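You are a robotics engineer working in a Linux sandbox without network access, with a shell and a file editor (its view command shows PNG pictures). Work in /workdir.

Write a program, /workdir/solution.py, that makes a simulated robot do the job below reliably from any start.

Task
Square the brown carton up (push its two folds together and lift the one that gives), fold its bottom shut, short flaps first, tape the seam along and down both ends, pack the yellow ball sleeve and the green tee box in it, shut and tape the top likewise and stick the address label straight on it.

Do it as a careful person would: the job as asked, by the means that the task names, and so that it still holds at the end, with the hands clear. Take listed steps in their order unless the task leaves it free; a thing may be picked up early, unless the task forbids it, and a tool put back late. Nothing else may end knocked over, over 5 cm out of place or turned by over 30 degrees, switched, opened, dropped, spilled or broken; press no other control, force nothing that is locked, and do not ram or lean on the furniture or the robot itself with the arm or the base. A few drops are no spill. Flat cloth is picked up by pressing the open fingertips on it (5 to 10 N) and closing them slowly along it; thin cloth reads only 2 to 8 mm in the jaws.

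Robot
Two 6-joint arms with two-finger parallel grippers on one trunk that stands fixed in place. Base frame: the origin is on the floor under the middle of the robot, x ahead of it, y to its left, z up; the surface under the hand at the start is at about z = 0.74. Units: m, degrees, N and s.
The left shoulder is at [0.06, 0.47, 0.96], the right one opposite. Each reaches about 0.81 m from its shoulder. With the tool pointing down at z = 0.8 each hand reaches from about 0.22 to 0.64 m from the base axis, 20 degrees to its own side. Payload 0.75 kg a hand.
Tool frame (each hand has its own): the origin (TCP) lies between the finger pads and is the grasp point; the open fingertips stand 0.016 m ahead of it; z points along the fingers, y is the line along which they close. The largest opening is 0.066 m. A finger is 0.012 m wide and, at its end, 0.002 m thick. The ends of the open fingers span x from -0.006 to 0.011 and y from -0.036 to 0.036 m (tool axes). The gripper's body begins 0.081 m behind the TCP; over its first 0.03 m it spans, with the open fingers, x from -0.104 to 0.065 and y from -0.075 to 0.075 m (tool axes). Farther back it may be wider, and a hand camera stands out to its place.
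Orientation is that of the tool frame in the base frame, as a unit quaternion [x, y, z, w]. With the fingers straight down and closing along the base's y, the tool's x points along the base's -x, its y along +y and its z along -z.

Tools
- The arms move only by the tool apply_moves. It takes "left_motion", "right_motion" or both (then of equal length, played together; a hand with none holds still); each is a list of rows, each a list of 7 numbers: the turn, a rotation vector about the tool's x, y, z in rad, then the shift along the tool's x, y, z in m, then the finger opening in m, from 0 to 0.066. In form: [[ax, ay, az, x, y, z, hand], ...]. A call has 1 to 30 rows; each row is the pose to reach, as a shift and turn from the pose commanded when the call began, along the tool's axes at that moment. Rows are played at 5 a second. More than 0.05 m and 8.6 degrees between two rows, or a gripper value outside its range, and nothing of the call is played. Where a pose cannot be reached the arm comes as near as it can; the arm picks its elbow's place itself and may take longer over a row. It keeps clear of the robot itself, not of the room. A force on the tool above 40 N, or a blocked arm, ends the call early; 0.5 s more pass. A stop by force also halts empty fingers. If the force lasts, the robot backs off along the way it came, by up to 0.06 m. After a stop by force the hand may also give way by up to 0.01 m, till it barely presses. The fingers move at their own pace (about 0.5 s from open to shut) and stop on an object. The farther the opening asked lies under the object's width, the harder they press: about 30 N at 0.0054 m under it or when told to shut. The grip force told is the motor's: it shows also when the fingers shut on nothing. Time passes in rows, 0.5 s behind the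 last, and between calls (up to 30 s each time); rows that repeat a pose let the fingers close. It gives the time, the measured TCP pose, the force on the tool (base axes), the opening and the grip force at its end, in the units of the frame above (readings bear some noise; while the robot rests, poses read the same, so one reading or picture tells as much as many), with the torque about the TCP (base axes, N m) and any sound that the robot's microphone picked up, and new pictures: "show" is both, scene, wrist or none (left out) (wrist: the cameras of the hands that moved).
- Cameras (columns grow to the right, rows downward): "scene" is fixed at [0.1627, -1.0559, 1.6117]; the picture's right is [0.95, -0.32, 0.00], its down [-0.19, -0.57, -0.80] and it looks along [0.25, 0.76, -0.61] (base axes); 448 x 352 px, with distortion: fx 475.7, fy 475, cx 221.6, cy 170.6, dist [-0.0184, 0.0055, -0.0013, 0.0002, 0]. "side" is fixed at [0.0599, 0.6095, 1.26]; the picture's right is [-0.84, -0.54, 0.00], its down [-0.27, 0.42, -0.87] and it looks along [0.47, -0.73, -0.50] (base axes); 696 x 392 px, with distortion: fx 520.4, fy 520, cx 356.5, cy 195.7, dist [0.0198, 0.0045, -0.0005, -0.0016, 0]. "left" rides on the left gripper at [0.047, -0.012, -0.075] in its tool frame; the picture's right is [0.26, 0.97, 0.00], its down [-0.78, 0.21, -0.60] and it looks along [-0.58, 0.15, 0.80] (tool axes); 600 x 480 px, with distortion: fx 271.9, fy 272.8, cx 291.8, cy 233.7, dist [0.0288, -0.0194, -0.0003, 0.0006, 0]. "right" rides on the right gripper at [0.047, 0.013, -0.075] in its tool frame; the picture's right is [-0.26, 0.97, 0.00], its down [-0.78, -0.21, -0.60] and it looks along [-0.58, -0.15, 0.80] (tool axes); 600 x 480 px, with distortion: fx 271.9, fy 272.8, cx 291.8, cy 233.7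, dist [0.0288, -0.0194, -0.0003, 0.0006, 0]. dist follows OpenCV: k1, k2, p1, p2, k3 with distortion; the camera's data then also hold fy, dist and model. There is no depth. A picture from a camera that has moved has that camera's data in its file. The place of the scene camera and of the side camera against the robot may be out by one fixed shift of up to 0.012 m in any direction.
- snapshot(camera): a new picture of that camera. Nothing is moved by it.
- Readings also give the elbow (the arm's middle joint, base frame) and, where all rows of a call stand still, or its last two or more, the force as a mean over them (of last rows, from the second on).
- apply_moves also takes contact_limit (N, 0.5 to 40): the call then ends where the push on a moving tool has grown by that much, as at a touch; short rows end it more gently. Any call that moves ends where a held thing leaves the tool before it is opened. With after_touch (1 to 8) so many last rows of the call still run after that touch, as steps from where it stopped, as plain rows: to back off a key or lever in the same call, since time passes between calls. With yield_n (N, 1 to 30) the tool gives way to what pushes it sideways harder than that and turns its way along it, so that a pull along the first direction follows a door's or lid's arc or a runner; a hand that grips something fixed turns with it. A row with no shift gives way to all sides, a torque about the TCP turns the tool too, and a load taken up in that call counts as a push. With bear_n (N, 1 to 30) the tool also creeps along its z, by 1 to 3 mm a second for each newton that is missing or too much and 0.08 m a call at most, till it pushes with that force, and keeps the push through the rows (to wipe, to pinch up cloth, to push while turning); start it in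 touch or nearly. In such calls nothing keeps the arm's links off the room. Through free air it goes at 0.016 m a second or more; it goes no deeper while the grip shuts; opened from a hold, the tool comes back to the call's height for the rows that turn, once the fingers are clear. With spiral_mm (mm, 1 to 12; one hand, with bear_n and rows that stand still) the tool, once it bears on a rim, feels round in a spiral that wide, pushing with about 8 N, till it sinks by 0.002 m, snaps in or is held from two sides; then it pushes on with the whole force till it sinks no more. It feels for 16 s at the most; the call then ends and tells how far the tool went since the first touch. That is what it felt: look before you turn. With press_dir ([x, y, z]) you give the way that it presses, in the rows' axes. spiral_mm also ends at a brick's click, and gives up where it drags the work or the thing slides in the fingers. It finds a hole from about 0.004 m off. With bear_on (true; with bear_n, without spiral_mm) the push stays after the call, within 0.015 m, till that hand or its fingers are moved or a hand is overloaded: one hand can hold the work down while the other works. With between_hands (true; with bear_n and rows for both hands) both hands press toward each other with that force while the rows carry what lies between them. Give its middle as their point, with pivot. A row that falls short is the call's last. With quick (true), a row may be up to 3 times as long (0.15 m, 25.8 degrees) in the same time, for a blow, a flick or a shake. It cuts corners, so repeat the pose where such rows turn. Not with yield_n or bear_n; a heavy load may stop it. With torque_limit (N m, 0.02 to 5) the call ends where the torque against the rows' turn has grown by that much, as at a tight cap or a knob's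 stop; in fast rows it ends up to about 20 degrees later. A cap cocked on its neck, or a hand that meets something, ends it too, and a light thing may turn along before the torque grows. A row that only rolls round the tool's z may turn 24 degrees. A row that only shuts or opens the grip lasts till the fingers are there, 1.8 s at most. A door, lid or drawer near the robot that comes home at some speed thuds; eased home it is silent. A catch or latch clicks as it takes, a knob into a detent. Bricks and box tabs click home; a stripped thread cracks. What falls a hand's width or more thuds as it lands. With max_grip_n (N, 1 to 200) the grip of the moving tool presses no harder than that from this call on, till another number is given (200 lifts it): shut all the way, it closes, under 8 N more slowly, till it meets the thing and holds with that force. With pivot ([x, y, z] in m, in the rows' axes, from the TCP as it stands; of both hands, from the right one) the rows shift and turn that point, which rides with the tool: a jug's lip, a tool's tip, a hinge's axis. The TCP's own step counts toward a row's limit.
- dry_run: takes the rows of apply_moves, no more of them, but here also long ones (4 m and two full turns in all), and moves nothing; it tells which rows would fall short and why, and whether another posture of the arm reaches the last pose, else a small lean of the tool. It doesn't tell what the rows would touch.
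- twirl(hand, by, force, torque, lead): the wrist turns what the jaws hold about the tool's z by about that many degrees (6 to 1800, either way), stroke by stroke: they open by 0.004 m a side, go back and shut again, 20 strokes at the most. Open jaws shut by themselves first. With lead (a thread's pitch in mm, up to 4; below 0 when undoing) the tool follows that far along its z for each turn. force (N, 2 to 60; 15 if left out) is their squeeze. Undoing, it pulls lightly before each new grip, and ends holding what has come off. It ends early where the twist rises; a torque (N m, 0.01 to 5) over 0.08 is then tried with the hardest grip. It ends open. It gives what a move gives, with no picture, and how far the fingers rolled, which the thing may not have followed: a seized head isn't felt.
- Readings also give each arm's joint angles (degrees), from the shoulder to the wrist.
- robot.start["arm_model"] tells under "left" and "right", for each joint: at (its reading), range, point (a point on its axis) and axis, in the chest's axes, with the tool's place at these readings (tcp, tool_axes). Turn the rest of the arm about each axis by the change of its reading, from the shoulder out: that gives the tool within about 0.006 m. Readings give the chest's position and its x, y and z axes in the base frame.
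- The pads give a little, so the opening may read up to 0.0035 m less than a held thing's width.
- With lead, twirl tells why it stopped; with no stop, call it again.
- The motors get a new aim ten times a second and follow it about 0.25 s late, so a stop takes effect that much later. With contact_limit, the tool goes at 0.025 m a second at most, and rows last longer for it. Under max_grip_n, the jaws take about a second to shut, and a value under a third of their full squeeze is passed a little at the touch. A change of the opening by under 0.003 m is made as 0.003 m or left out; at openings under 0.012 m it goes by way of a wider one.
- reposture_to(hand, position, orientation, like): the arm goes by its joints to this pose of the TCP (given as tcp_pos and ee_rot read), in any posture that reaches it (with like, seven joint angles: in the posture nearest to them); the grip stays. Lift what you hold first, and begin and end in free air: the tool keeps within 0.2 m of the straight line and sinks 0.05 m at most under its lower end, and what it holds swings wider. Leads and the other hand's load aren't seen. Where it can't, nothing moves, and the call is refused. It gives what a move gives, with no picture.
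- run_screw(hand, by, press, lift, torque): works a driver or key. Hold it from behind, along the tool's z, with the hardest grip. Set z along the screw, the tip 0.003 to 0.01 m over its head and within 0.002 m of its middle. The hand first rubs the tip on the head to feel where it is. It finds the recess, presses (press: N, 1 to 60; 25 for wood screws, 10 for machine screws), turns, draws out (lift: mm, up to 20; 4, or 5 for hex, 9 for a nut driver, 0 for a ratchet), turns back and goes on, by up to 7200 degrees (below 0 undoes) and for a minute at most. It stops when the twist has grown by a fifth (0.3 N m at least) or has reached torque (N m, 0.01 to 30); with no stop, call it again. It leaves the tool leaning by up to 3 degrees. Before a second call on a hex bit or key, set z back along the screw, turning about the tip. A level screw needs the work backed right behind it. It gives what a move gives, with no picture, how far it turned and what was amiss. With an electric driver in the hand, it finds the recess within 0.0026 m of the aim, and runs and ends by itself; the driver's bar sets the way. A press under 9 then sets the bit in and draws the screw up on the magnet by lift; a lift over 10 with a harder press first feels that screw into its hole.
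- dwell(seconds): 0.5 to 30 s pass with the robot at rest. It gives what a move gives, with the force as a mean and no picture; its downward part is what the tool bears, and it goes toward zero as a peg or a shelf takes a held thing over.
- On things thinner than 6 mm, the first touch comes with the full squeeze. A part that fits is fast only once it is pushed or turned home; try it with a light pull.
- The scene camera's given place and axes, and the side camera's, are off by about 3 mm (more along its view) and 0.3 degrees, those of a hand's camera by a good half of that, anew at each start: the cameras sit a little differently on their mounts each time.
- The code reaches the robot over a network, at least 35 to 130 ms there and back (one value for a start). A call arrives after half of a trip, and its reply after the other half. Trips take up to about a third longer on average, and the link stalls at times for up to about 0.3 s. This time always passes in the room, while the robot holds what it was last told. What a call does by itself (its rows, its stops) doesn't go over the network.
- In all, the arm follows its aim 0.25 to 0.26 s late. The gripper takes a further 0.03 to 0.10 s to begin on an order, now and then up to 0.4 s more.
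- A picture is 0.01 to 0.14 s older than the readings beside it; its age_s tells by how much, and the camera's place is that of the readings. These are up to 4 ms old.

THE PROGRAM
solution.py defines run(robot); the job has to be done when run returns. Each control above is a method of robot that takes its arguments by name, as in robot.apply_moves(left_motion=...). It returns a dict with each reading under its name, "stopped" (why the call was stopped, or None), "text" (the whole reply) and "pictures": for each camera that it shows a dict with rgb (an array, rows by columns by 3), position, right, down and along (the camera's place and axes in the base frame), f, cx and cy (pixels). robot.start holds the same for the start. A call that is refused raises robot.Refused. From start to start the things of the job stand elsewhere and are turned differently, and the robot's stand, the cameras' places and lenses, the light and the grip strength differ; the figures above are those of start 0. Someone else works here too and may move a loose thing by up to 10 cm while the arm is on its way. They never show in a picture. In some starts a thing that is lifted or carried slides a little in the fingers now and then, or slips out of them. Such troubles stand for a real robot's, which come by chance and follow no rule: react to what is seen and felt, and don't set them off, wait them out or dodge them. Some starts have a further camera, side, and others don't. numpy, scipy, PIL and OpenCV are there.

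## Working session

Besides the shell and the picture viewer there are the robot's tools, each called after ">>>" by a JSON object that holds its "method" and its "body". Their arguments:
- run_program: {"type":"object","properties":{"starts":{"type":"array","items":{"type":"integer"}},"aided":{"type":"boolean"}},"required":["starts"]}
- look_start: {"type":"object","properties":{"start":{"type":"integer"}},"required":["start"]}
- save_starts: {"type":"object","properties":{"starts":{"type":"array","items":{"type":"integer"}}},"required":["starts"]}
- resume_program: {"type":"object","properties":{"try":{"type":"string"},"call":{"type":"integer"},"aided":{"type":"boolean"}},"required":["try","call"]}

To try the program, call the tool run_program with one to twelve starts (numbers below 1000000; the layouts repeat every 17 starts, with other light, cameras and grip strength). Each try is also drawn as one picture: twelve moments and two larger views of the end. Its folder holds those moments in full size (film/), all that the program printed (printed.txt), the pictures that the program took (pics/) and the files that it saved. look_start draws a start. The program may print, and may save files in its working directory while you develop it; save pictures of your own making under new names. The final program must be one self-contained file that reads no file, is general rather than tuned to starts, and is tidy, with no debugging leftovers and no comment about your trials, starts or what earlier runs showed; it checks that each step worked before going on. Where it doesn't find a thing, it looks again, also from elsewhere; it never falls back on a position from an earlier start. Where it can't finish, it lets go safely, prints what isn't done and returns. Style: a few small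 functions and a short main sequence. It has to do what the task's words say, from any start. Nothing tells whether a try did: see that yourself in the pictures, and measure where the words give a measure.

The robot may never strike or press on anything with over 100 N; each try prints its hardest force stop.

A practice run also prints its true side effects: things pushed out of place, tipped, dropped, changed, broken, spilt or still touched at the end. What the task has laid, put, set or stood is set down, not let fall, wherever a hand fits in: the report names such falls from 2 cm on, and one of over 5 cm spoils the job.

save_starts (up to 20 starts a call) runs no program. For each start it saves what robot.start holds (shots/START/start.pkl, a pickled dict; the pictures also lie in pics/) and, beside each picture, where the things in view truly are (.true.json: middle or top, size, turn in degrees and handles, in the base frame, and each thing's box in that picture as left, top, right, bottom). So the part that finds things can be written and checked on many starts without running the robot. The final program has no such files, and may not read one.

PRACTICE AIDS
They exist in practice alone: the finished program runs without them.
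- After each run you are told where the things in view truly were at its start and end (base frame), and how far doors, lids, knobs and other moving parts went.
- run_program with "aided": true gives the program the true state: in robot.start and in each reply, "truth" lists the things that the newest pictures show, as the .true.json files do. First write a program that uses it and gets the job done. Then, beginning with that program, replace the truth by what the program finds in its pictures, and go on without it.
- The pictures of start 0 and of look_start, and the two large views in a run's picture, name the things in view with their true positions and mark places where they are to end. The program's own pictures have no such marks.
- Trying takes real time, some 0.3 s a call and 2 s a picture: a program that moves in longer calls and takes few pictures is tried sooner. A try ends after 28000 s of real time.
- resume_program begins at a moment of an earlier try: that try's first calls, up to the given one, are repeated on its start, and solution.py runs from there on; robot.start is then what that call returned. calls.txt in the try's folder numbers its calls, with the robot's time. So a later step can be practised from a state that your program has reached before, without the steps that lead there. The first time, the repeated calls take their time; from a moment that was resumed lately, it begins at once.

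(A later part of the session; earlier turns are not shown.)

```bash
cd /workdir/new && cat a_geom.py b_vision.py
```

```text
"""Set up a flat carton, pack it, tape it and label it, with two arms and their cameras.

Lengths are in metres and angles in degrees, but joint angles and rotation vectors are in radians.
A pose is a 4 x 4 matrix in the base frame. A box is a pair of a pose and three half sizes.
"""
import copy
from contextlib import contextmanager, suppress
from functools import partial
from itertools import combinations, product

import cv2
import numpy as np
from scipy.spatial.transform import Rotation

X, Y, Z = np.eye(3)
TABLE = 0.74
RANDOM = np.random.default_rng(0)


class Failed(Exception):
    """A step that did not work out."""


@contextmanager
def supposing(owner, **changes):
    """Plan for a while as if these attributes had other values."""
    before = {name: getattr(owner, name) for name in changes}
    vars(owner).update(changes)
    yield
    vars(owner).update(before)


# ---------------------------------------------------------------- geometry

def unit(v):
    return np.asarray(v, float) / np.linalg.norm(v, axis=-1, keepdims=True)


def turned(rotation_vector):
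    return cv2.Rodrigues(np.asarray(rotation_vector, float))[0]


def rot(axis, degrees):
    return turned(unit(axis) * np.radians(degrees))


def rotvec(R):
    return Rotation.from_matrix(R[:3, :3]).as_rotvec()


def heading(degrees):
    return rot(Z, degrees) @ X


def bearing(v):
    return np.degrees(np.arctan2(v[1], v[0]))


def tilt(toward, degrees):
    """Straight down, but leaning toward a level direction."""
    return unit(toward) * np.sin(np.radians(degrees)) - Z * np.cos(np.radians(degrees))


def axes(z, x=None, y=None):
    """The rotation with this z axis and, as nearly as may be, this x or y axis."""
    z = unit(z)
    y = unit(np.cross(z, x) if y is None else y - z * np.dot(y, z))
    return np.column_stack([np.cross(y, z), y, z])


def pose(position=(0, 0, 0), R=np.eye(3)):
    T = np.eye(4)
    T[:3, :3], T[:3, 3] = R, position
    return T


def inv(T):
    return pose(-T[:3, :3].T @ T[:3, 3], T[:3, :3].T)


def at(T, points):
    return np.asarray(points, float) @ T[:3, :3].T + T[:3, 3]


def moved(T, shift):
    return pose(T[:3, 3] + shift, T[:3, :3])


def swung(T, R):
    return pose(T[:3, 3], R @ T[:3, :3])


def distance(A, B):
    return np.linalg.norm(A[:3, 3] - B[:3, 3])


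def angle(A, B):
    return np.degrees(np.arccos(np.clip(((A[:3, :3] * B[:3, :3]).sum() - 1) / 2, -1, 1)))


def blend(A, B, share):
    return pose((1 - share) * A[:3, 3] + share * B[:3, 3], A[:3, :3] @ turned(share * rotvec(inv(A) @ B)))


def steps(A, goals, step, turn):
    """Poses that lead from A through the goals, at most this far apart."""
    out = []
    for B in goals:
        n = int(np.ceil(max(distance(A, B) / step, angle(A, B) / turn, 1)))
        out += [blend(A, B, (k + 1) / n) for k in range(n)]
        A = B
    return out


def block(corner, opposite):
    return pose((np.array(corner) + opposite) / 2), np.abs(np.array(opposite) - corner) / 2


def carried(T, boxes):
    return [(T @ B, half) for B, half in boxes]


def stacked(boxes):
    return [np.array(part) for part in zip(*boxes)]


def place(boxes, owner, local):
    """Points in the boxes, each given by its box's index and by coordinates from -1 to 1."""
    T, half = stacked(boxes)
    return np.einsum("nij,nj->ni", T[owner, :3, :3], local * half[owner]) + T[owner, :3, 3]


def corners(boxes):
    signs = np.array(list(product((-1, 1), repeat=3)))
    return place(boxes, np.repeat(np.arange(len(boxes)), 8), np.tile(signs, (len(boxes), 1)))


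def gap(these, those):
    """How far apart two lists of boxes are at least, up to 0.1; below 0 where they overlap."""
    if not those:
        return 0.1
    (A, half_a), (B, half_b) = stacked(these), stacked(those)
    between = np.einsum("aij,abi->abj", A[:, :3, :3], B[None, :, :3, 3] - A[:, None, :3, 3])
    outside = np.linalg.norm(np.maximum(np.abs(between) - half_a[:, None], 0), axis=2)
    a, b = np.nonzero(outside - np.linalg.norm(half_b, axis=1) < 0.1)
    R = np.einsum("nij,nik->nkj", A[a, :3, :3], B[b, :3, :3])
    ways = np.concatenate([np.broadcast_to(np.eye(3), R.shape), R, *[np.cross(e, R) for e in np.eye(3)]], 1)
    ways = ways / (np.linalg.norm(ways, axis=2, keepdims=True) + 1e-9)
    apart = (np.abs(ways @ between[a, b, :, None]) - np.abs(ways) @ half_a[a, :, None]
             - np.abs(ways @ R.transpose(0, 2, 1)) @ half_b[b, :, None])
    return np.where(np.abs(ways).max(2) > 0.5, apart[..., 0], -1).max(1).min(initial=0.1)


def lacking(room, wanted):
    """A cost for having less room than is wanted."""
    return (max(wanted - room, 0) / wanted) ** 2


def first_hit(boxes, origin, rays):
    """How far along each ray the nearest of the boxes lies; inf where there is none."""
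    nearest = np.full(len(rays), np.inf)
    for T, half in boxes:
        start, way = at(inv(T), origin), rays @ T[:3, :3] + 1e-12
        a, b = (-half - start) / way, (half - start) / way
        enter, leave = np.minimum(a, b).max(1), np.maximum(a, b).min(1)
        nearest = np.where((0 < enter) & (enter < leave), np.minimum(nearest, enter), nearest)
    return nearest


# ---------------------------------------------------------------- kinematics

SIDES = ("left", "right")
SIGN = {"left": -1.0, "right": 1.0}
SHOULDER = {"left": np.array([0.06, 0.47, 0.96]), "right": np.array([0.06, -0.47, 0.96])}
LOWEST, HIGHEST = np.radians([[-175, -104, 2, -175, -105, -175], [175, 70, 178, 175, 126, 175]])
HOME = np.radians([15, -5, 90, 0, 85, 0])
HAND, OPEN = 0.2, 0.066
PALM = [block([-0.022, -0.075, -0.072], [0.022, 0.075, -0.1]), block([0.022, -0.03, -0.073], [0.065, 0.03, -0.1]),
        block([-0.115, -0.035, -0.09], [-0.04, 0.035, -0.137]), block([-0.03, -0.03, -0.1], [0.03, 0.03, -0.22])]


def tool(tip, z, x=None, y=None):
    """The tool pose that has its fingertips at this point."""
    R = axes(z, x, y)
    return pose(tip - 0.016 * R[:, 2], R)


def backed(T, by):
    return T @ pose(-by * Z)


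class Chain:
    """An arm's geometry. `error` holds its joints' offsets, its base's shift and turn, and its links' excess lengths."""

    def __init__(self, side, error=np.zeros(14)):
        self.signs, self.offset = np.array([SIGN[side], 1, 1, SIGN[side], 1, SIGN[side]]), error[:6]
        self.base = pose(SHOULDER[side] + error[6:9], turned(error[9:12]))
        self.upper_arm, self.forearm = np.array([0.0595, 0, 0.3 + error[12]]), 0.3 + error[13]

    def shifted(self, by):
        other = copy.copy(self)
        other.base = moved(self.base, by)
        return other

    def places(self, q):
        """The elbow's place, the wrist's place and the tool's pose at these joint readings."""
        a = self.signs * (q + self.offset)
        R = self.base[:3, :3] @ turned(a[0] * Z) @ turned(a[1] * Y)
        elbow = self.base[:3, 3] + R @ self.upper_arm
        R = R @ turned(a[2] * Y)
        wrist = elbow + self.forearm * R[:, 2]
        R = R @ turned(a[3] * Z) @ turned(a[4] * Y) @ turned(a[5] * Z)
        return elbow, wrist, pose(wrist + HAND * R[:, 2], R)

    def forward(self, q):
        return self.places(q)[2]

    def solutions(self, T):
        """All joint readings, with the elbow up, that give this tool pose."""
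        T = inv(self.base) @ T
        reach, upper, fore = T[:3, 3] - HAND * T[:3, 2], np.linalg.norm(self.upper_arm), self.forearm
        cosine = (reach @ reach - upper ** 2 - fore ** 2) / (2 * upper * fore)
        if abs(cosine) > 1:
            return []
        bend, yaw, crook = np.arccos(cosine), np.arctan2(reach[1], reach[0]), np.arcsin(self.upper_arm[0] / upper)
        lift = np.arctan2(np.hypot(*reach[:2]), reach[2]) - np.arctan2(fore * np.sin(bend), upper + fore * cosine)
        M = (turned(yaw * Z) @ turned((lift + bend) * Y)).T @ T[:3, :3]
        both = [[yaw, lift - crook, bend + crook, np.arctan2(k * M[1, 2], k * M[0, 2]),
                 k * np.arccos(np.clip(M[2, 2], -1, 1)), np.arctan2(k * M[2, 1], -k * M[2, 0])] for k in (1, -1)]
        return [q for q in self.signs * both - self.offset if np.all(LOWEST <= q) and np.all(q <= HIGHEST)]

    def follow(self, q, poses):
        """The joint readings that lead on from q through the poses, or None."""
        qs = [q]
        for T in poses:
            near = [q for q in self.solutions(T) if np.abs(q - qs[-1]).max() < 0.9]
            if not near:
                return None
            qs.append(near[0])
        return qs[1:]

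    def postures(self, path):
        """The ways in which the arm can follow a path: how awkward each is, and its joint readings."""
        if not all(map(self.solutions, path)):
            return
        poses = steps(path[0], path, 0.025, 10)
        for qs in filter(None, [self.follow(first, poses) for first in self.solutions(path[0])]):
            room = np.minimum(qs - LOWEST, HIGHEST - qs).min(0) - [0, 0, 0.2, 0, 0, 0]
            tight = np.maximum(0.35 - np.r_[room, np.abs(qs)[:, 4].min()], 0)
            if room.min() > 0.1:
                yield 20 * tight @ tight + 0.03 * np.abs(qs)[:, [3, 5]].max(0).sum(), qs

    def lag(self, q, way, load, push):
        """How far each joint rests from its command: last moved that way, with a load in kg, pushing with a force."""
        def work(q):
            elbow, wrist, T = self.places(q)
            weight = 9.8 * (1.1 * elbow[2] + 0.9 * wrist[2] + 0.9 * (T[2, 3] - 0.09 * T[2, 2]))
            return np.array([weight, T[:3, 3] @ (push + 9.8 * load * Z)])

        own, outer = (work(q) - [work(q + 1e-4 * u) for u in np.eye(6)]).T / 1e-4
        friction = [0.1, 0.12, 0.2, 0.22, 0.22, 0.2] + np.abs(own) * [0, 0.06, 0.055, 0, 0, 0]
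        sag = own * [0, 0.106, 0.105, 0.5, 0.33, 0] + outer * [0.72, 0.17, 0.17, 0.55, 0.4, 0.5]
        return np.radians(sag - way * friction)


def travelled(a, b):
    """How far a part of the arm may move between two sets of joint angles."""
    return np.abs(b - a) @ [0.6, 0.6, 0.45, 0.22, 0.22, 0.15]


def fingers(width):
    sections = (0.01, 0.006, 0.016, -0.005), (0.018, 0.015, -0.005, -0.03), (0.026, 0.024, -0.03, -0.072)
    return [block([-x, k * width / 2, front], [x, k * (width / 2 + y), back])
            for k in (1, -1) for x, y, front, back in sections]


def limb(a, b):
    R = axes(b - a, y=np.cross(b - a, Z + 1e-3 * X))
    return pose((a + b) / 2, R), np.array([0.03, 0.03, np.linalg.norm(b - a) / 2 + 0.02])


# ---------------------------------------------------------------- vision

def sample(image, pixels):
    pixels = np.asarray(pixels, np.float32)
    rows = pixels.reshape(-1, pixels.shape[-2], 2)
    values = cv2.remap(image, rows[..., 0], rows[..., 1], cv2.INTER_LINEAR)
    return values.reshape(pixels.shape[:-1] + image.shape[2:])


class Camera:
    """A lens, its pose (on the tool, if an arm carries it) and the tint in which it shows the table."""

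    def __init__(self, name, picture, mount, arm):
        self.name, self.mount, self.arm, self.white = name, mount, arm, np.zeros(3)
        self.size = np.shape(picture["rgb"])[:2]
        self.K = np.array([[picture["f"], 0, picture["cx"]], [0, picture.get("fy", picture["f"]), picture["cy"]], Z])
        self.dist = np.array(picture.get("dist", np.zeros(5)), float)

    def pixels(self, points):
        x, y = np.moveaxis(points[..., :2] / np.maximum(points[..., 2:], 0.002), -1, 0)
        k1, k2, p1, p2, _ = self.dist
        r2 = np.minimum(x * x + y * y, 2.2)
        scale = 1 + k1 * r2 + k2 * r2 * r2 + 2 * (p1 * np.clip(y, -2, 2) + p2 * np.clip(x, -2, 2))
        pixels = np.stack([x * scale + p2 * r2, y * scale + p1 * r2], -1) * np.diag(self.K)[:2] + self.K[:2, 2]
        return np.where(points[..., 2:] > 0, pixels, -1e4)

    def rays(self, pixels):
        flat = cv2.undistortPoints(np.asarray(pixels, float).reshape(-1, 1, 2), self.K, self.dist)[:, 0]
        return unit(np.column_stack([flat, np.ones(len(flat))]))


class View:
    """What a camera sees from the pose T; `free` is where no part of the robot is in the picture."""

    def __init__(self, camera, T):
        self.camera, self.T, self.free = camera, T, np.ones(camera.size, np.uint8)

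    def without(self, boxes):
        """A copy in which these boxes, and a margin round them, are not free."""
        other, free = copy.copy(self), np.ones_like(self.free)
        for box in boxes:
            points = at(inv(self.T), corners([box]))
            if points[:, 2].max() > 0.005:
                points[:, 2] = np.maximum(points[:, 2], 0.005)
                cv2.fillConvexPoly(free, cv2.convexHull(self.camera.pixels(points).astype(np.int32)), 0)
        other.free = self.free & cv2.erode(free, np.ones((9, 9), np.uint8))
        return other

    def develop(self, picture):
        """Take in the picture. A tint is the logarithm of red over green, green over blue and brightness."""
        self.rgb = np.asarray(picture["rgb"])
        logs = np.log(cv2.GaussianBlur(self.rgb.astype(np.float32), (0, 0), 0.9) + 6)
        self.tint = (logs @ [[1, 0, 1 / 3], [-1, 1, 1 / 3], [0, -1, 1 / 3]] - self.camera.white).astype(np.float32)
        return self

    def posed(self, T):
        other = copy.copy(self)
        other.T = T
        return other

    def project(self, points):
        return self.camera.pixels(at(inv(self.T), points))

    def sees(self, points):
        return sample(self.free, self.project(points)) > 0

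    def hits(self, boxes, pixels):
        return first_hit(boxes, self.T[:3, 3], self.camera.rays(pixels) @ self.T[:3, :3].T)

    def likeness(self, colour):
        """From 1 where the picture has this colour to -1 where it has another; 0 where the robot is."""
        unlike = (((self.tint - colour.tint) / colour.spread) ** 2).sum(-1)
        return ((2 / (1 + unlike ** 2) - 1) * self.free).astype(np.float32)


class Colour:
    """A tint, how much it may vary, and the mix of tints that best sets it off from what is around."""

    def __init__(self, tint, spread, contrast):
        self.tint, self.spread, self.contrast = np.array([tint, spread, contrast], np.float32)


def solve(misses, x, spread, scale):
    """One least squares step that plays down misses beyond `scale`; x is expected within `spread` of zero."""
    free = np.flatnonzero(spread)
    miss = misses(x)
    slopes = np.column_stack([(misses(x + 1e-3 * spread * u) - miss) / 1e-3 for u in np.eye(len(x))[free]])
    weighed = slopes.T * 0.05 / (1 + (miss / scale) ** 2) ** 2
    step = np.zeros(len(x))
    step[free] = np.linalg.solve(weighed @ slopes + np.eye(len(free)), weighed @ miss + x[free] / spread[free])
    return x - spread * step


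class Matches:
    """The features that two of the views share: for each, the two views' indices and its ray in either camera."""

    def __init__(self, views):
        sift, features, found = cv2.SIFT_create(contrastThreshold=0.02), [], []
        for index, view in enumerate(views):
            points, looks = sift.detectAndCompute(cv2.cvtColor(view.rgb, cv2.COLOR_RGB2GRAY), view.free)
            if len(points) > 1:
                features.append((index, view.camera.rays([p.pt for p in points]), np.float32(unit(np.sqrt(looks)))))
        for (i, rays_i, looks_i), (j, rays_j, looks_j) in combinations(features, 2):
            unlike = 1 - looks_i @ looks_j.T
            best, (first, second) = unlike.argmin(1), np.partition(unlike, 1, axis=1)[:, :2].T
            sure = np.flatnonzero((unlike.argmin(0)[best] == np.arange(len(best))) & (first < 0.64 * second))
            found.append((np.tile([i, j], (len(sure), 1)), np.stack([rays_i[sure], rays_j[best[sure]]], 1)))
        self.pairs, self.rays = map(np.concatenate, zip(*found))

    def lines(self, views):
        """The first camera's place, the way to the second one, and the two rays in the room."""
        T = np.array([view.T for view in views])[self.pairs]
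        return T[:, 0, :3, 3], T[:, 1, :3, 3] - T[:, 0, :3, 3], *np.einsum("nkij,nkj->kni", T[..., :3, :3], self.rays)

    def misses(self, views):
        """By about how many pixels the two rays miss each other."""
        _, base, a, b = self.lines(views)
        across_a, across_b = np.cross(base, a), np.cross(base, b)
        return 270 * (across_a * b).sum(1) / np.sqrt((across_a ** 2 + across_b ** 2).sum(1) + 1e-12)

    def places(self, views):
        origin, base, a, b = self.lines(views)
        normal = np.cross(a, b)
        depth = (np.cross(base, b) * normal).sum(1) / ((normal ** 2).sum(1) + 1e-12)
        good = (np.abs(self.misses(views)) < 1) & (depth > 0) & (np.linalg.norm(normal, axis=1) > 0.1)
        return (origin + depth[:, None] * a)[good]


def scatter(boxes, count):
    """Points spread through the boxes, more of them in the larger ones."""
    area = np.array([np.sort(half)[1:].prod() for _, half in boxes])
    return place(boxes, RANDOM.choice(len(boxes), count, p=area / area.sum()), RANDOM.uniform(-1, 1, (count, 3)))


def search(views, patches, centre, spread):
    """The slide and turn, of about `spread` at most, that bring patches, each a colour and boxes, to where they are seen."""
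    clues = [(scatter(boxes, 80 // len(patches)) - centre, [cv2.GaussianBlur(view.likeness(colour), (0, 0), 2) for view in views])
             for colour, boxes in patches]
    tries = RANDOM.uniform(-1, 1, (int(400 + 3e4 * spread[0] * spread[1]), 3)) * spread
    tries[0] = 0
    for blur in 0.8 ** np.arange(12):
        score = 0
        for points, images in clues:
            flat = (points @ [1, 1j, 0]) * np.exp(1j * tries[:, 2:]) + tries[:, :2] @ [[1], [1j]]
            placed = centre + np.stack(np.broadcast_arrays(flat.real, flat.imag, points[:, 2]), -1)
            score += sum(sample(image, view.project(placed)).mean(1) for view, image in zip(views, images))
        best = tries[np.argsort(-score)[:20]]
        tries = np.vstack([best, np.repeat(best, 20, 0) + RANDOM.normal(size=(400, 3)) * blur * [0.02, 0.02, spread[2] / 3]])
    return pose(centre + np.r_[best[0, :2], 0], turned(best[0, 2] * Z)) @ pose(-centre)


def edge_points(boxes, spacing=0.006):
    """Points along the boxes' edges, as `place` takes them, and each one's direction."""
    owner, local, along = [], [], []
    for (index, (_, half)), k in product(enumerate(boxes), range(3)):
        n = int(2 * half[k] / spacing)
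        for a, b in product((1, -1), repeat=2) if n > 1 else ():
            local += [np.roll([(2 * np.arange(n) + 1) / n - 1, [a] * n, [b] * n], k, axis=0).T]
            owner, along = owner + [index] * n, along + [np.eye(3)[k]] * n
    return np.array(owner), np.vstack(local), np.array(along)


def outline(view, thing, others):
    """The edge points that lie on a thing's outline in a view, with their pixels and outward directions."""
    boxes = thing.looks()
    owner, local, along = edge_points(boxes)
    points = place(boxes, owner, local)
    pixels = view.project(points)
    out = unit((view.project(place(boxes, owner, local + 0.01 * along)) - pixels + 1e-9) @ [[0, -1], [1, 0]])
    ahead, behind = (np.isfinite(view.hits(boxes, pixels + k * out)) for k in (0.4, -0.4))
    out[ahead] *= -1
    keep = (ahead != behind) & np.isinf(view.hits(boxes + carried(thing.T, thing.vague), pixels + 4 * out)) & view.sees(points)
    keep &= first_hit(others, view.T[:3, 3], points - view.T[:3, 3]) > 1
    return owner[keep], local[keep], pixels[keep], out[keep]


def seek_edges(view, colour, pixels, out, reach):
    """From each pixel, the place along its direction where the colour ends, and whether there is one."""
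    offsets = np.arange(-reach - 2, reach + 3)
    lines, across = pixels[:, None] + offsets[:, None] * out[:, None], out[:, None, ::-1] * [1, -1]
    values = sum(sample(view.tint, lines + k * across) for k in (-1.5, 0, 1.5)) @ colour.contrast / 3
    free = sample(view.free, lines) > 0
    fall = (values[:, :-2] - values[:, 2:]) * (free[:, :-2] & free[:, 2:])
    before, here, after = fall[:, :-2], fall[:, 1:-1], fall[:, 2:]
    merit = (np.minimum(here, 0.2) + 0.3 * here) * np.exp(-0.5 * (offsets[2:-2] / reach) ** 2)
    best = np.arange(len(pixels)), np.argmax(merit * (here >= np.maximum(before, after)), 1)
    fine = np.clip(0.5 * (after - before)[best] / np.maximum((2 * here - before - after)[best], 1e-6), -0.5, 0.5)
    return pixels + (offsets[2:-2][best[1]] + fine)[:, None] * out, here[best] > 0.07


def fit(scene, x, spread, others, reaches=(20, 14, 10, 6, 4, 3), more=lambda views: []):
    """Find x so that scene(x), views and things, has the outlines that are seen; gives x and the share that fits."""
    for reach in reaches:
        (views, things), edges, count = scene(x), [], 0
        for (i, view), (k, thing) in product(enumerate(views), enumerate(things)):
            hiding = others + [box for other in things if other is not thing for box in other.boxes()]
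            owner, local, pixels, out = outline(view, thing, hiding)
            if len(owner):
                found, clear = seek_edges(view, thing.colour, pixels, out, reach)
                edges.append((i, k, owner[clear], local[clear], found[clear], out[clear]))
                count += len(owner)

        def misses(x):
            views, things = scene(x)
            boxes = [thing.looks() for thing in things]
            return np.concatenate([more(views)] + [((views[i].project(place(boxes[k], owner, local)) - found) * out).sum(1)
                                                   for i, k, owner, local, found, out in edges])

        for _ in range(2):
            x = solve(misses, x, spread, max(1.5, reach / 3))
    return x, (np.abs(misses(x)) < 2.5).sum() / max(count, 30)
```

```bash
cd /workdir/new && cat c_motion.py
```

```text
# ---------------------------------------------------------------- the robot

FURNITURE = [block([0, -2, 0], [2, 2, TABLE]), block([-0.3, -0.6, 0], [0.19, 0.6, 0.83])]


class Arm:
    """One arm. The robot reckons by the `nominal` chain; true poses come from `chain`, which is the `calibrated` one,
    shifted by what the hand's camera last saw."""

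    def __init__(self, rig, side):
        self.rig, self.side, self.camera = rig, side, None
        self.chain = self.calibrated = self.nominal = Chain(side)
        self.held = self.in_hand = self.taken = self.origin = None
        self.grip = OPEN
        self.halt()

    def halt(self):
        """Take the place where the arm is as the one that it was sent to."""
        self.goal, self.way = self.q, np.zeros(6)
        self.push = self.pushed = np.zeros(3)
        self.sent = self.command(self.goal, self.way, self.push)

    @property
    def q(self):
        return np.radians(np.delete(self.rig.last[f"{self.side}_joint angles"], 2))

    @property
    def other(self):
        return self.rig.arms[self.side == "left"]

    @property
    def width(self):
        return self.rig.last[f"{self.side}_width"]

    @property
    def tcp(self):
        return self.chain.forward(self.q)

    @property
    def aim(self):
        return self.chain.forward(self.goal)

    def take(self, thing):
        """From now on the thing goes with the hand."""
        self.held, self.origin, thing.floor = thing, thing.T, None
        self.in_hand = inv(self.tcp) @ thing.T
        self.taken = self.in_hand[:3, :3]

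    def leave(self, T, floor=TABLE):
        """The thing that was held now rests about at T."""
        self.held.T, self.held.floor = T, floor
        self.held.grounded()
        self.held = None

    def body(self, q):
        elbow, wrist, T = self.chain.places(q)
        return carried(T, PALM) + [limb(elbow, wrist)]

    def front(self, q):
        load = carried(self.in_hand, self.held.parts()) if self.held else []
        return carried(self.chain.forward(q), fingers(self.width) + load)

    def obstacles(self, but=None):
        other = self.other
        return self.rig.furniture + self.rig.boxes(but, self.held) + other.body(other.goal) + other.front(other.goal)

    def command(self, q, way, push):
        """The pose to ask for, so that the arm gets to these joint angles in spite of sag and friction."""
        return self.nominal.forward(q - self.chain.lag(q, way, self.held.mass if self.held else 0, push))

    def plan(self, poses):
        """For each pose the joint angles, the way in which each joint last moved, and the command."""
        qs, way, plan = self.chain.follow(self.goal, poses), self.way, []
        if qs is None:
            raise Failed(f"the {self.side} hand cannot follow its path")
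        for before, q, push in zip([self.goal] + qs, qs, np.linspace(self.pushed, self.push, len(qs) + 1)[1:]):
            way = np.clip(way + (q - before) / 0.003, -1, 1)
            plan.append((q, way, self.command(q, way, push)))
        return plan

    def move(self, *goals, grip=None, step=0.025, **options):
        return self.rig.play({self: steps(self.aim, goals, step, 6)}, grip, **options)

    def shift(self, by, **options):
        return self.move(moved(self.aim, by), **options)

    def jaws(self, width, force=200):
        self.move(self.aim, self.aim, grip=width, max_grip_n=force)

    def grasp(self, T, force, least, most):
        """Go to T and shut the jaws there, on something of a thickness within these bounds."""
        self.move(T, step=0.012)
        self.jaws(0, force)
        if not least <= self.width <= most:
            raise Failed(f"the {self.side} hand missed its hold")

    def let_go(self, width=0.035):
        self.push = np.zeros(3)
        self.jaws(width)
        ways = [moved(backed(self.aim, back), up * Z) for back, up in ((0.06, 0), (0.06, 0.02), (0.04, 0.04), (0, 0.06))]
        self.move(next((T for T in ways if self.chain.follow(self.goal, [blend(self.aim, T, 0.5), T])), self.aim), step=0.015)

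    def lift_off(self):
        self.push = np.zeros(3)
        self.move(moved(self.aim, 0.015 * Z), backed(moved(self.aim, 0.015 * Z), 0.04), step=0.008)

    def press(self, force, T):
        """Press with this force on what lies about at T; gives how far off it turned out to be."""
        self.push, offset = force, np.zeros(3)
        for _ in range(6):
            self.move(moved(T, offset), moved(T, offset), step=0.005)
            sunk = (self.tcp - self.aim)[:3, 3] @ unit(force)
            offset = offset + sunk * unit(force)
            if abs(sunk) < 0.0015:
                return offset
        raise Failed(f"the {self.side} hand found nothing to press on")

    def repose(self, q):
        """Go to these joint angles by the joints."""
        way = np.sign(q - self.goal)
        T = self.command(q, way, self.push)
        try:
            reply = self.rig.robot.reposture_to(hand=self.side, position=T[:3, 3].tolist(), like=np.insert(np.degrees(q), 2, 0).tolist(),
                                                orientation=Rotation.from_matrix(T[:3, :3]).as_quat().tolist())
        except self.rig.robot.Refused:
            if np.abs(q - self.goal).max() < 0.1:
                raise Failed(f"the {self.side} arm finds no way") from None
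            self.repose((self.goal + q) / 2)
            return self.repose(q)
        self.sent, self.goal, self.way, self.pushed = T, q, way, self.push
        if self.rig.note(reply):
            raise Failed(f"the {self.side} arm was stopped on its way")

    def route(self, q):
        """Joint angles to pass on the way to q, round whatever is in the way."""
        boxes = self.obstacles()
        ends = [(end, gap(self.body(end) + self.front(end), boxes) - 0.002) for end in (self.goal, q)]

        def clear(a, b):
            share = 0.0
            while True:
                here = a + (b - a) * min(share, 1)
                room = gap(self.body(here) + self.front(here), boxes)
                if room < min(0.03, *[least + 0.07 * travelled(here, end) for end, least in ends]):
                    return False
                if share >= 1:
                    return True
                share += max(0.025, room) / (travelled(a, b) + 1e-9)

        def shortened(path):
            k = next(k for k in range(len(path) - 1, 0, -1) if k == 1 or clear(path[0], path[k]))
            return path[:1] + (shortened(path[k:]) if k < len(path) - 1 else path[k:])

        trees, routes = ([[self.goal]], [[q]]), []
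        for turn in range(3000):
            grown, other = trees[turn % 2], trees[1 - turn % 2]
            path = grown[RANDOM.integers(len(grown))]
            if turn:
                step = RANDOM.uniform(0.1, 0.9) * RANDOM.normal([0, -0.3, -0.1, 0, 0, 0], [0.5, 0.3, 0.3, 0.7, 0.7, 0.7])
                via = np.clip(path[-1] + step, LOWEST + [0, 0.9, 0.85, 0.1, 0.1, 0.1], HIGHEST - [0, 0.1, 0.5, 0.1, 0.1, 0.1])
                if not clear(via, path[-1]):
                    continue
                path = path + [via]
                grown.append(path)
            rest = min(other, key=lambda branch: travelled(branch[-1], path[-1]))
            if clear(path[-1], rest[-1]):
                routes.append(shortened(rest + path[::-1] if turn % 2 else path + rest[::-1]))
                if not turn or len(routes) == 6:
                    break
        if not routes:
            raise Failed(f"the {self.side} arm finds no free way")
        return min(routes, key=lambda route: sum(map(travelled, route, route[1:])))[1:]

    def travel(self, q):
        self.chain = self.calibrated
        for via in self.route(q):
            for between in np.linspace(self.goal, via, int(np.abs(via - self.goal).max() / 1.3) + 2)[1:]:
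                self.repose(between)

    def choose(self, path, options=((),), work=None, boxes=None, dislike=None, margin=0.012):
        """The option whose path(*option) is easiest and clearest: its cost, itself and its first joint angles.

        The hand keeps clear of the boxes; the fingers and what they hold keep clear of all things but the `work`."""
        boxes, others, best = boxes or self.obstacles(), self.rig.boxes(work, self.held), (np.inf, None, None)
        ways = [(cost + 0.05 * travelled(self.goal, qs[0]) + (dislike(*option) if dislike else 0), option, qs)
                for option in options for cost, qs in self.chain.postures(path(*option))]
        for cost, option, qs in sorted(ways, key=lambda way: way[0]):
            if cost >= best[0]:
                break
            room = min(gap([box for q in qs for box in self.body(q)], boxes),
                       gap([box for q in qs for box in self.front(q)], others))
            cost += 2 * lacking(room, margin)
            if cost < best[0] and room > -0.004:
                best = cost, option, qs[0]
        return best

    def begin(self, path, options=((),), work=None, width=None, look=True, **rules):
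        """Go to the start of the best path and give its option; choose anew if the work is seen to be elsewhere."""
        options = list(options)
        if width is not None and width != self.grip:
            self.jaws(width)
        for _ in range(4):
            _, option, q = self.choose(path, options, work, **rules)
            if option is None:
                raise Failed(f"the {self.side} hand has no room for its work")
            self.travel(q)
            if not (work and look):
                return option
            if self.rig.locate(work) < 0.015:
                self.move(path(*option)[0])
                return option
        raise Failed(f"the {work.name} does not stay in place")

    def watch(self, thing, around=80):
        """Go out of the way, to where the hand's camera looks at a thing from about this far round on its own side."""
        def path(azimuth, lean, away):
            toward = heading(SIGN[self.side] * azimuth)
            R = axes(tilt(toward, lean), x=-toward)
            return [pose(thing.T[:3, 3] - R @ at(self.camera.mount, away * unit([0, -0.25, 1])), R)]

        self.begin(path, product(range(-20, 121, 20), (0, 15, 30, 45), (0.42, 0.52, 0.65, 0.8)), margin=0.05,
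                   dislike=lambda azimuth, lean, away: abs(azimuth - around) / 100 + abs(lean - 15) / 200 + 3 * away)


class Rig:
    """Both arms, the cameras, and what is known of the room."""

    def __init__(self, robot):
        self.robot, self.last = robot, robot.start
        self.furniture, self.things = FURNITURE, []
        self.arms = self.left, self.right = Arm(self, "left"), Arm(self, "right")
        self.cameras = []
        for name, picture in robot.start["pictures"].items():
            arm, T = dict(zip(SIDES, self.arms)).get(name), pose(picture["position"], axes(picture["along"], x=picture["right"]))
            self.cameras.append(Camera(name, picture, inv(arm.tcp) @ T if arm else T, arm))
            if arm:
                arm.camera = self.cameras[-1]

    def boxes(self, *but):
        return [box for thing in self.things if thing not in but for box in thing.boxes()]

    def note(self, reply):
        """Take in the robot's reply; gives why it stopped, if it did. A stop takes the push off both arms."""
        self.last, stopped = reply, reply.get("stopped") or ""
        for arm in self.arms:
            if stopped:
                arm.halt()
            if arm.held:
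                arm.held.T = arm.tcp @ arm.in_hand
                if f"({arm.side} hand): the held thing left" in stopped:
                    arm.leave(pose(arm.held.T[:3, 3], arm.origin[:3, :3]))
        return stopped

    def heard(self, sound):
        return any(line.startswith("heard") and sound in line for line in self.last["text"].splitlines())

    def rows(self, paths, grip):
        """Plans for paths of equal length, with their steps split to the size that a row may have."""
        rows = {arm: [] for arm in paths}
        widths = {arm: np.broadcast_to(arm.grip if grip is None else grip, len(path)) for arm, path in paths.items()}
        for k, step in enumerate(zip(*[arm.plan(path) for arm, path in paths.items()])):
            before = [rows[arm][-1][2] if k else arm.sent for arm in paths]
            n = max(len(steps(A, [B], 0.048, 8.3)) for A, (_, _, B) in zip(before, step))
            for arm, A, (q, way, B) in zip(paths, before, step):
                rows[arm] += [(q, way, blend(A, B, (i + 1) / n), widths[arm][k]) for i in range(n)]
        return rows

    def play(self, paths, grip=None, **options):
        """Play the arms' paths together; tells whether a touch that was asked for ended them."""
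        rows = self.rows(paths, grip)
        for first in range(0, max(map(len, rows.values())), 30):
            batch = {arm: rows[arm][first:first + 30] for arm in paths}
            motions = {f"{arm.side}_motion": [[*rotvec(inv(arm.sent) @ T), *(inv(arm.sent) @ T)[:3, 3], float(width)]
                                              for _, _, T, width in batch[arm]] for arm in paths}
            reply = self.robot.apply_moves(**motions, **options)
            for arm in paths:
                (arm.goal, arm.way, arm.sent, arm.grip), arm.pushed = batch[arm][-1], arm.push
            stopped, short = self.note(reply), [arm for arm in paths if f"{arm.side} hand out of reach" in reply["text"]]
            for arm in short:
                arm.halt()
                arm.repose(arm.goal)
            if stopped and "contact_limit" in options and "held thing left" not in stopped:
                return True
            if short or stopped:
                raise Failed(f"a move ended early ({stopped or 'out of reach'})")
        return False

    def together(self, *stages, arms=None, step=0.025, turn=6.0):
        """Move the hands together through stages, each with a pose for either hand."""
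        paths = {arm: [arm.aim] for arm in arms or self.arms}
        for stage in stages:
            n = max(len(steps(path[-1], [T], step, turn)) for path, T in zip(paths.values(), stage))
            for path, T in zip(paths.values(), stage):
                path += [blend(path[-1], T, (k + 1) / n) for k in range(n)]
        self.play({arm: path[1:] for arm, path in paths.items()})

    def view(self, camera):
        parts = []
        for arm in self.arms:
            parts += carried(arm.tcp, fingers(arm.width))
            if arm is not camera.arm:
                parts += arm.body(arm.q) + [limb(SHOULDER[arm.side], arm.chain.places(arm.q)[0])]
        return View(camera, camera.arm.tcp @ camera.mount if camera.arm else camera.mount).without(parts)

    def shoot(self, view):
        return view.develop(self.robot.snapshot(camera=view.camera.name)["pictures"][view.camera.name])

    def views(self, points):
        """New pictures from the cameras that have some of the points in view."""
        self.note(self.robot.dwell(seconds=0.5))
        return [self.shoot(view) for view in map(self.view, self.cameras) if view.sees(points).mean() > 0.15]

    def locate(self, *things, reach=(0.12, 0.12, 0.5), guises=()):
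        """Bring the poses of things, and those of the hands, up to date; gives how far off the first thing was."""
        views, before = self.views(scatter(things[0].looks(), 60)), corners(things[0].boxes())
        holding = [arm for arm in self.arms if arm.held in things]
        for arm in holding:
            arm.held.T = swivelled(views, arm.held, arm.tcp, self.boxes(arm.held))
        for view, shifted in zip(views, sight(views, things, self.boxes(*things), reach, guises=guises)):
            if view.camera.arm:
                view.camera.arm.chain = view.camera.arm.chain.shifted((shifted.T - view.T)[:3, 3])
        for arm in holding:
            arm.in_hand = inv(arm.tcp) @ arm.held.T
        return np.linalg.norm(corners(things[0].boxes()) - before, axis=1).max()

    def redder(self, points, beside):
        """The share of the points that the cameras show redder than the points beside them."""
        votes = np.zeros(len(points))
        for view in self.views(points):
            free = (first_hit(self.boxes(), view.T[:3, 3], points - view.T[:3, 3]) > 1) & view.sees(points) & view.sees(beside)
            votes += free * np.clip(np.subtract(*sample(view.tint[..., 0], view.project([points, beside]))) - 0.06, -0.06, 0.06)
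        return np.mean(votes > 0)
```

```bash
cd /workdir/new && cat d_things.py f_main.py
```

```text
# ---------------------------------------------------------------- the things of the job

BROWN = Colour((0.21, 0.3, -0.55), (0.11, 0.16, 0.8), (1, 1, 0))
YELLOW = Colour((0.02, 1.1, -0.35), (0.15, 0.55, 1), (0, 0.5, 0))
GREEN = Colour((-0.53, 0.26, -0.85), (0.35, 0.28, 1.2), (-1, 0, 0))
RUST = Colour((0.7, 0.4, -0.8), (0.55, 0.8, 1), (0.5, 0.2, 0))
RED = Colour((1.1, 0.15, -0.9), (0.5, 0.4, 1), (1, 0, 0))
SLATE = Colour((-0.06, -0.11, -1.0), (0.1, 0.12, 0.7), (0, 0, -0.5))
WHITE = Colour((0, -0.02, 0.2), (0.08, 0.1, 0.5), (-0.5, -0.5, 0.4))
LENGTH, WIDTH, HEIGHT, FLAP, CARD = 0.21, 0.15, 0.101, 0.0755, 0.003
TOP = HEIGHT / 2 + CARD
LABEL = np.array([0.095, 0.06, 0.0004])
ROLLER, ROLLER_RADIUS = np.array([0.1415, -0.0505, 0]), 0.012

# How far a thing may be from where it is thought to be: three shifts, three turns, a carton's skew and four folds.
SLIDING = np.r_[0.02, 0.02, 0, 0, 0, 0.2, np.zeros(5)]
RACKING = SLIDING + np.r_[np.zeros(6), 8, np.zeros(4)]
FLAPPING = RACKING + np.r_[np.zeros(7), [6] * 4]
HELD = np.r_[[0.005] * 3, [0.06] * 3, np.zeros(5)]


class Thing:
    """Something made of boxes, told by the colour of all but the `dull` ones and by `marks`, each a colour and boxes.

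    No outline shows against its `vague` boxes. Unless it is held, it rests at the height `floor`."""

    def __init__(self, name, colour, boxes, dull=(), marks=(), vague=(), mass=0.0):
        self.name, self.colour, self.bright, self.dull, self.marks = name, colour, list(boxes), list(dull), marks
        self.T, self.floor, self.spread, self.vague, self.mass = np.eye(4), TABLE, SLIDING, vague, mass

    def parts(self):
        return self.bright + self.dull

    def boxes(self):
        return carried(self.T, self.parts())

    def looks(self):
        return carried(self.T, self.bright)

    def patches(self):
        return [(self.colour, self.looks()), *[(colour, carried(self.T, boxes)) for colour, boxes in self.marks]]

    def grounded(self):
        if self.floor:
            self.T = moved(self.T, (self.floor - corners(self.boxes())[:, 2].min()) * Z)
        return self

    def placed(self, T, **changes):
        """A copy of it at another pose."""
        other = copy.copy(self)
        vars(other).update(changes, T=T)
        return other.grounded()

    def become(self, other):
        vars(self).update(vars(other))

    def guises(self):
        """Copies of it in the other states in which a mishap may leave it."""
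        return []

    def varied(self, x, **changes):
        return self.placed(swung(moved(self.T, x[:3]), turned(x[3:6])), **changes)


def standing(x, y):
    return pose([x, y, TABLE], axes(Z, x=Y))


class Carton(Thing):
    """Its frame has x along the seam and z toward the upper flaps. Sides 0 and 1 are its ends (+x, -x), 2 and 3 its
    long sides (+y, -y). `skew` is the angle between its walls; a flap's fold is 0 when open and 90 when shut."""

    def __init__(self):
        super().__init__("carton", BROWN, [])
        self.T, self.skew, self.upper, self.lower = pose(R=axes(-X, x=Y)), 2.0, np.zeros(4), np.zeros(4)

    def wall(self, side):
        """A frame at the middle of a wall's inner face, with x along it and y inward."""
        across = heading(self.skew)
        middle = (LENGTH * X, -LENGTH * X, WIDTH * across, -WIDTH * across)[side] / 2
        return pose(middle, rot(Z, (self.skew, self.skew + 180, 180, 0)[side]))

    def crease(self, side, fold=0.0, up=1):
        """A flap's frame, with x along its crease, z toward its end and y to its inner side."""
        return self.wall(side) @ pose(up * (HEIGHT / 2 - 0.004 * (side < 2)) * Z, rot(Y, 90 - 90 * up) @ rot(X, -fold))

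    def flap(self, side, fold=None):
        """An upper flap's frame in the room."""
        return self.T @ self.crease(side, self.upper[side] if fold is None else fold)

    def parts(self, but=None):
        out = []
        for side, half in enumerate((WIDTH / 2, WIDTH / 2, LENGTH / 2, LENGTH / 2)):
            flap = [block([0.004 * (side < 2) - half, -CARD, 0], [half - 0.004 * (side < 2), 0, FLAP])]
            out += carried(self.wall(side), [block([-half, -CARD, -HEIGHT / 2], [half, 0, HEIGHT / 2])])
            out += carried(self.crease(side, self.lower[side], -1), flap)
            out += carried(self.crease(side, self.upper[side]), flap * (side != but))
        return out

    def looks(self):
        return self.boxes()

    def varied(self, x):
        return super().varied(x, skew=self.skew + x[6], upper=self.upper + x[7:])

    def guises(self):
        if self.lower.any() or self.upper.max() > 12:
            return []
        lying = [self.placed(pose(self.T[:3, 3], axes(-X, x=Y)), skew=skew, upper=np.zeros(4)) for skew in (2.0, 45.0, 80.0)]
        return lying + [self.placed(standing(*self.T[:2, 3]), skew=skew) for skew in (80.0, 100.0)]

    def skewed(self, skew):
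        """A copy with another skew, with side 2 where it is."""
        return self.placed(self.T @ pose(WIDTH / 2 * (heading(self.skew) - heading(skew))), skew=skew)


class Cuboid(Thing):
    def __init__(self, name, colour, *size):
        super().__init__(name, colour, [(np.eye(4), np.array(size) / 2)])

    def guises(self):
        return [self.placed(self.T, bright=[(T, half[[0, 2, 1]]) for T, half in self.bright])]


def tape_gun():
    """Its frame has x from the handle to the head; it lies with z up."""
    roll = [(pose([0.036, 0.008, -0.001], rot(Z, a)), np.array([0.0505, 0.0135, 0.0235])) for a in range(0, 180, 30)]
    handle, head = block([-0.1515, -0.0275, -0.014], [-0.027, -0.0075, 0.013]), block([0.06, -0.063, -0.029], [0.154, -0.02, 0.029])
    tape, plate = (pose([0.11, 0, 0], rot(Z, -48)), np.array([0.057, 0.002, 0.025])), block([-0.04, -0.03, -0.029], [0, 0.01, -0.025])
    return Thing("tape gun", RUST, [handle, *roll], [head], [(RED, [handle])], [head, tape, plate], mass=0.45)


def label_feeder():
    """Its frame is that of the label on it, with x from the label's free end to its far end."""
    body, back = (block([x, -0.059, -0.075], [0.095, 0.059, -0.001]) for x in (-0.013, 0.05))
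    sides = [block([-0.013, k * 0.033, -0.04], [0.05, k * 0.059, -0.001]) for k in (1, -1)]
    return Thing("label feeder", WHITE, [(np.eye(4), LABEL / 2)], [body], [(SLATE, [back]), (SLATE, sides)])


def refine(views, things, others, slack):
    """The views, shifted by about `slack` at most, and the things, varied, so that they fit; and the share that does."""
    def scene(x):
        changes, shifts = np.split(x, [len(SLIDING) * len(things)])
        return ([view.posed(moved(view.T, shift)) for view, shift in zip(views, shifts.reshape(-1, 3))],
                [thing.varied(change) for thing, change in zip(things, np.split(changes, len(things)))])

    spread = np.concatenate([thing.spread if thing.floor else HELD for thing in things] + [np.full(3 * len(views), slack)])
    x, share = fit(scene, np.zeros(len(spread)), spread, others)
    return *scene(x), share


def swivelled(views, thing, tcp, others):
    """About the pose in which a held thing is seen, as it may have swivelled between the pads."""
    def share(T):
        return refine(views, [thing.placed(T)], others, 0.003)[2]

    poses = [tcp @ pose(R=rot(Y, a)) @ inv(tcp) @ thing.T for a in range(-30, 31, 6)]
    return thing.T if share(thing.T) > 0.8 else max(poses, key=share)


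def sight(views, things, others, reach, slack=0.003, guises=()):
    """Fit the things to the views; gives the shifted views. If need be, the first thing is searched for within `reach`,
    also in other guises."""
    shifted, seen, share = refine(views, things, others, slack)
    for guess in [things[0], *guises, things[0], things[0]]:
        if share > (0.92 if guises else 0.8):
            break
        change = search([view.without(others if reach[0] > 0.2 else []) for view in views], guess.patches(), guess.T[:3, 3], reach)
        second = refine(views, [guess.placed(change @ guess.T), *things[1:]], others, slack)
        if second[2] > share + (0.05 if guess is things[0] else 0.1):
            shifted, seen, share = second
        elif min(share, second[2]) > 0.7 and not guises:
            break
    if share < 0.55:
        raise Failed(f"the {things[0].name} is not to be seen")
    for thing, better in zip(things, seen):
        thing.become(better)
    return shifted


# ---------------------------------------------------------------- looking round

SURVEY = {"left": [[0, 4, 77, 20, 105, 7], [10, 12, 112, 86, 57, 0], [60, -16, 146, 36, -27, 126], [70, 15, 69, -20, 62, 86],
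                   [56, 48, 37, -30, 56, -64], [70, 31, 48, -25, 76, -122], [58, 12, 84, -21, 68, -93],
                   [20, 28, 100, -86, -57, -143], [50, 18, 128, 55, -48, -149], [39, 9, 132, -73, -43, 129],
                   [70, 21, 104, 83, -37, 52]],
          "right": [[-9, -13, 98, -13, 77, -114], [-11, 2, 95, 37, 72, -60], [68, -35, 139, -57, 59, -25],
                    [90, 16, 87, -64, 95, -88], [53, 46, 42, -51, 88, -56], [71, 20, 72, -34, 69, -149],
                    [48, -12, 109, -22, 63, -133], [66, 10, 132, 87, -63, 129], [9, 0, 141, -91, -58, 92],
                    [55, -14, 147, 86, -23, -140], [35, 13, 101, 42, 29, 153]]}
MID_TABLE = np.array([0.55, -0.1, TABLE])
UNSEEN = [block([0.2, -1, 0.7], [1, 1, 0.83]), block([0.62, -0.6, 0.7], [1, 0.3, 1.02])]


def grid(xs, ys, z=TABLE):
    return np.array([[x, y, z] for x in xs for y in ys])


def survey(rig):
    """Views from all round, each with the joint readings at which it was taken."""
    def shot(camera):
        rig.note(rig.robot.dwell(seconds=0.5))
        return rig.shoot(rig.view(camera)), camera.arm and camera.arm.q

    shots = []
    for arm in rig.arms:
        arm.travel(HOME)
    for arm in rig.arms:
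        for q in SURVEY[arm.side]:
            arm.travel(np.radians(q + RANDOM.uniform(-2, 2, 6)))
            shots.append(shot(arm.camera))
        arm.travel(HOME)
    return shots + [shot(camera) for camera in rig.cameras]


class Calibration:
    """Finds the arms' and the cameras' errors from the shots of a survey."""

    def __init__(self, rig, shots):
        self.rig, self.shots, self.matches = rig, shots, Matches([view for view, _ in shots])
        arm = [0.045] * 6 + [0.003] * 3 + [0.006, 0.006, 0] + [0.002] * 2
        mounts = [np.array([3, 3, 5, 5, 5, 5]) * (0.0006 if camera.arm else 0.001) for camera in rig.cameras]
        self.spread = np.concatenate([arm, arm, [0.007] * 3, *mounts])
        self.x = np.zeros(len(self.spread))

    def chains(self, x):
        return {arm: Chain(arm.side, error) for arm, error in zip(self.rig.arms, (x[:14], x[14:28]))}

    def mounts(self, x):
        return {camera: moved(camera.mount @ pose(error[:3], turned(error[3:])), x[28:31] * (not camera.arm))
                for camera, error in zip(self.rig.cameras, x[31:len(self.x)].reshape(-1, 6))}

    def views(self, x):
        chains, mounts = self.chains(x), self.mounts(x)
        return [view.posed((chains[view.camera.arm].forward(q) if view.camera.arm else np.eye(4)) @ mounts[view.camera])
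                for view, q in self.shots]

    def roughly(self):
        """Make the views agree on their features."""
        for scale in (40, 28, 20, 14, 10, 7, 5, 3, 2, 1.5, 1, 1):
            self.x = solve(lambda x: self.matches.misses(self.views(x)), self.x, self.spread, scale)
        if len(self.matches.places(self.views(self.x))) < 300:
            raise Failed("the pictures have too little in common to calibrate the arms")
        return self.views(self.x)

    def finely(self, things):
        """Make them agree also on the outlines of things that lie on the table, and hand the result to the rig."""
        def scene(x):
            slid = zip(things, np.split(x[len(self.x):], len(things)))
            return self.views(x), [thing.varied(shift) for thing, shift in slid]

        spread = np.r_[self.spread, np.tile(SLIDING, len(things))]
        x, _ = fit(scene, np.r_[self.x, np.zeros(len(spread) - len(self.x))], spread, [], (6, 4, 3), self.matches.misses)
        views, chains, mounts = self.views(x), self.chains(x), self.mounts(x)
        for arm in chains:
            arm.chain = arm.calibrated = chains[arm]
        for camera in mounts:
            camera.mount = mounts[camera]
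        return views


def balance(camera, views):
    """Learn in which tint a camera shows the table."""
    top, own = grid(np.arange(0.36, 0.7, 0.01), np.arange(-0.6, 0.3, 0.01)), [v for v in views if v.camera is camera]
    tints = np.vstack([sample(view.tint, view.project(top))[view.sees(top)] for view in own])
    cast = np.median(tints[tints[:, 2] >= np.median(tints[:, 2])], 0)
    camera.white = camera.white + cast
    for view in own:
        view.tint -= cast


def anywhere(views, thing):
    """Find a thing, wherever on the table it lies."""
    thing = thing.placed(pose(MID_TABLE, thing.T[:3, :3]))
    sight(views, [thing], [], (0.35, 0.8, np.pi), slack=0)
    return thing


def table_edge(views, lines):
    """Of lines of points at the table's height, the one that all the views show as an edge."""
    def sharpness(view):
        pixels, brightness = view.project(lines), view.tint[..., 2]
        out = unit(np.gradient(pixels, axis=1) @ [[0, -1], [1, 0]] + 1e-9)
        near, far = (np.abs(sample(brightness, pixels + k * out) - sample(brightness, pixels - k * out)) for k in (1.5, 5))
        return (np.minimum(near, np.minimum(far, 0.08)) * view.sees(lines)).sum(1)

    return lines[np.argmax(sum(map(sharpness, views)))]


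def table_corner(views, things):
    """Where the table's near edge and its left end meet."""
    views = [view.without([box for thing in things for box in thing.boxes()]) for view in views]
    x, y, _ = np.array([thing.T[:3, 3] for thing in things]).T
    xs, ys = np.arange(0.2, x.min(), 0.002), np.arange(y.max() + 0.04, 0.9, 0.002)
    near = table_edge(views, np.array([grid([x], np.arange(-0.5, 0.25, 0.01)) for x in xs]))[0, 0]
    return near, table_edge(views, np.array([grid(near + np.arange(0.02, 0.4, 0.01), [y]) for y in ys]))[0, 1]


def clutter(points):
    """A box, turned and leaning as they do, round the features that stand over the table."""
    points = points[np.all((points > [0.5, -0.8, 0.83]) & (points < [1.1, 0.6, 1.15]), 1)]
    _, cell, counts = np.unique(np.round(points / 0.02), axis=0, return_inverse=True, return_counts=True)
    solid = points[counts[cell.ravel()] >= 4]
    if len(solid) < 100:
        return UNSEEN[1:]
    R = axes(np.linalg.eigh(np.cov(solid.T))[1][:, 0], y=Z)
    feet = solid - (solid[:, 2:] - TABLE) * R[:, 1] / R[2, 1]
    low, high = np.percentile(np.vstack([solid, feet]) @ R, [0.5, 99.5], axis=0)
    return carried(pose(R=R), [block(low - [0.04, 0, 0.005], high + [0.04, 0.04, 0.005])])


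def look_round(rig):
    """Calibrate the arms and the cameras, and find the things, the table's edges and what else stands about."""
    rig.furniture = FURNITURE + UNSEEN
    calibration = Calibration(rig, survey(rig))
    views = calibration.roughly()
    for camera in rig.cameras:
        balance(camera, views)
    things = [anywhere(views, thing) for thing in (
        Carton(), Cuboid("ball sleeve", YELLOW, 0.135, 0.046, 0.046), Cuboid("tee box", GREEN, 0.095, 0.05, 0.03))]
    views = calibration.finely(things)
    things = [anywhere(views, thing) for thing in [*things, label_feeder(), tape_gun()]]
    rig.carton, rig.sleeve, rig.tees, rig.feeder, rig.gun = rig.things = things
    if rig.carton.T[1, 0] < 0:
        rig.carton.T = swung(rig.carton.T, rot(Z, 180))
    rig.near_edge, rig.left_end = table_corner(views, things)
    rig.furniture = FURNITURE + clutter(calibration.matches.places(views))


# ---------------------------------------------------------------- the job

JOB = [("clear the bench", clear_bench),
       ("square the carton", partial(attempt, square)),
       ("stand it up", partial(attempt, stand_up)),
       ("shut its bottom", shut),
       ("tape its bottom", tape),
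       ("turn it over", partial(attempt, flip)),
       ("pack it", fill),
       ("shut its top", shut),
       ("tape its top", tape),
       ("stick the label on", label_carton)]


def find_things(rig):
    for _ in range(2):
        with suppress(Failed):
            return look_round(rig)
    look_round(rig)


def run(robot):
    rig, done = Rig(robot), 0
    try:
        find_things(rig)
        for _, step in JOB:
            step(rig, rig.carton)
            done += 1
    except (Failed, robot.Refused) as why:
        print(f"Stopped, as {why}. Not done: {', '.join(what for what, _ in JOB[done:])}.")
        for arm in rig.arms:
            withdraw(arm)
```

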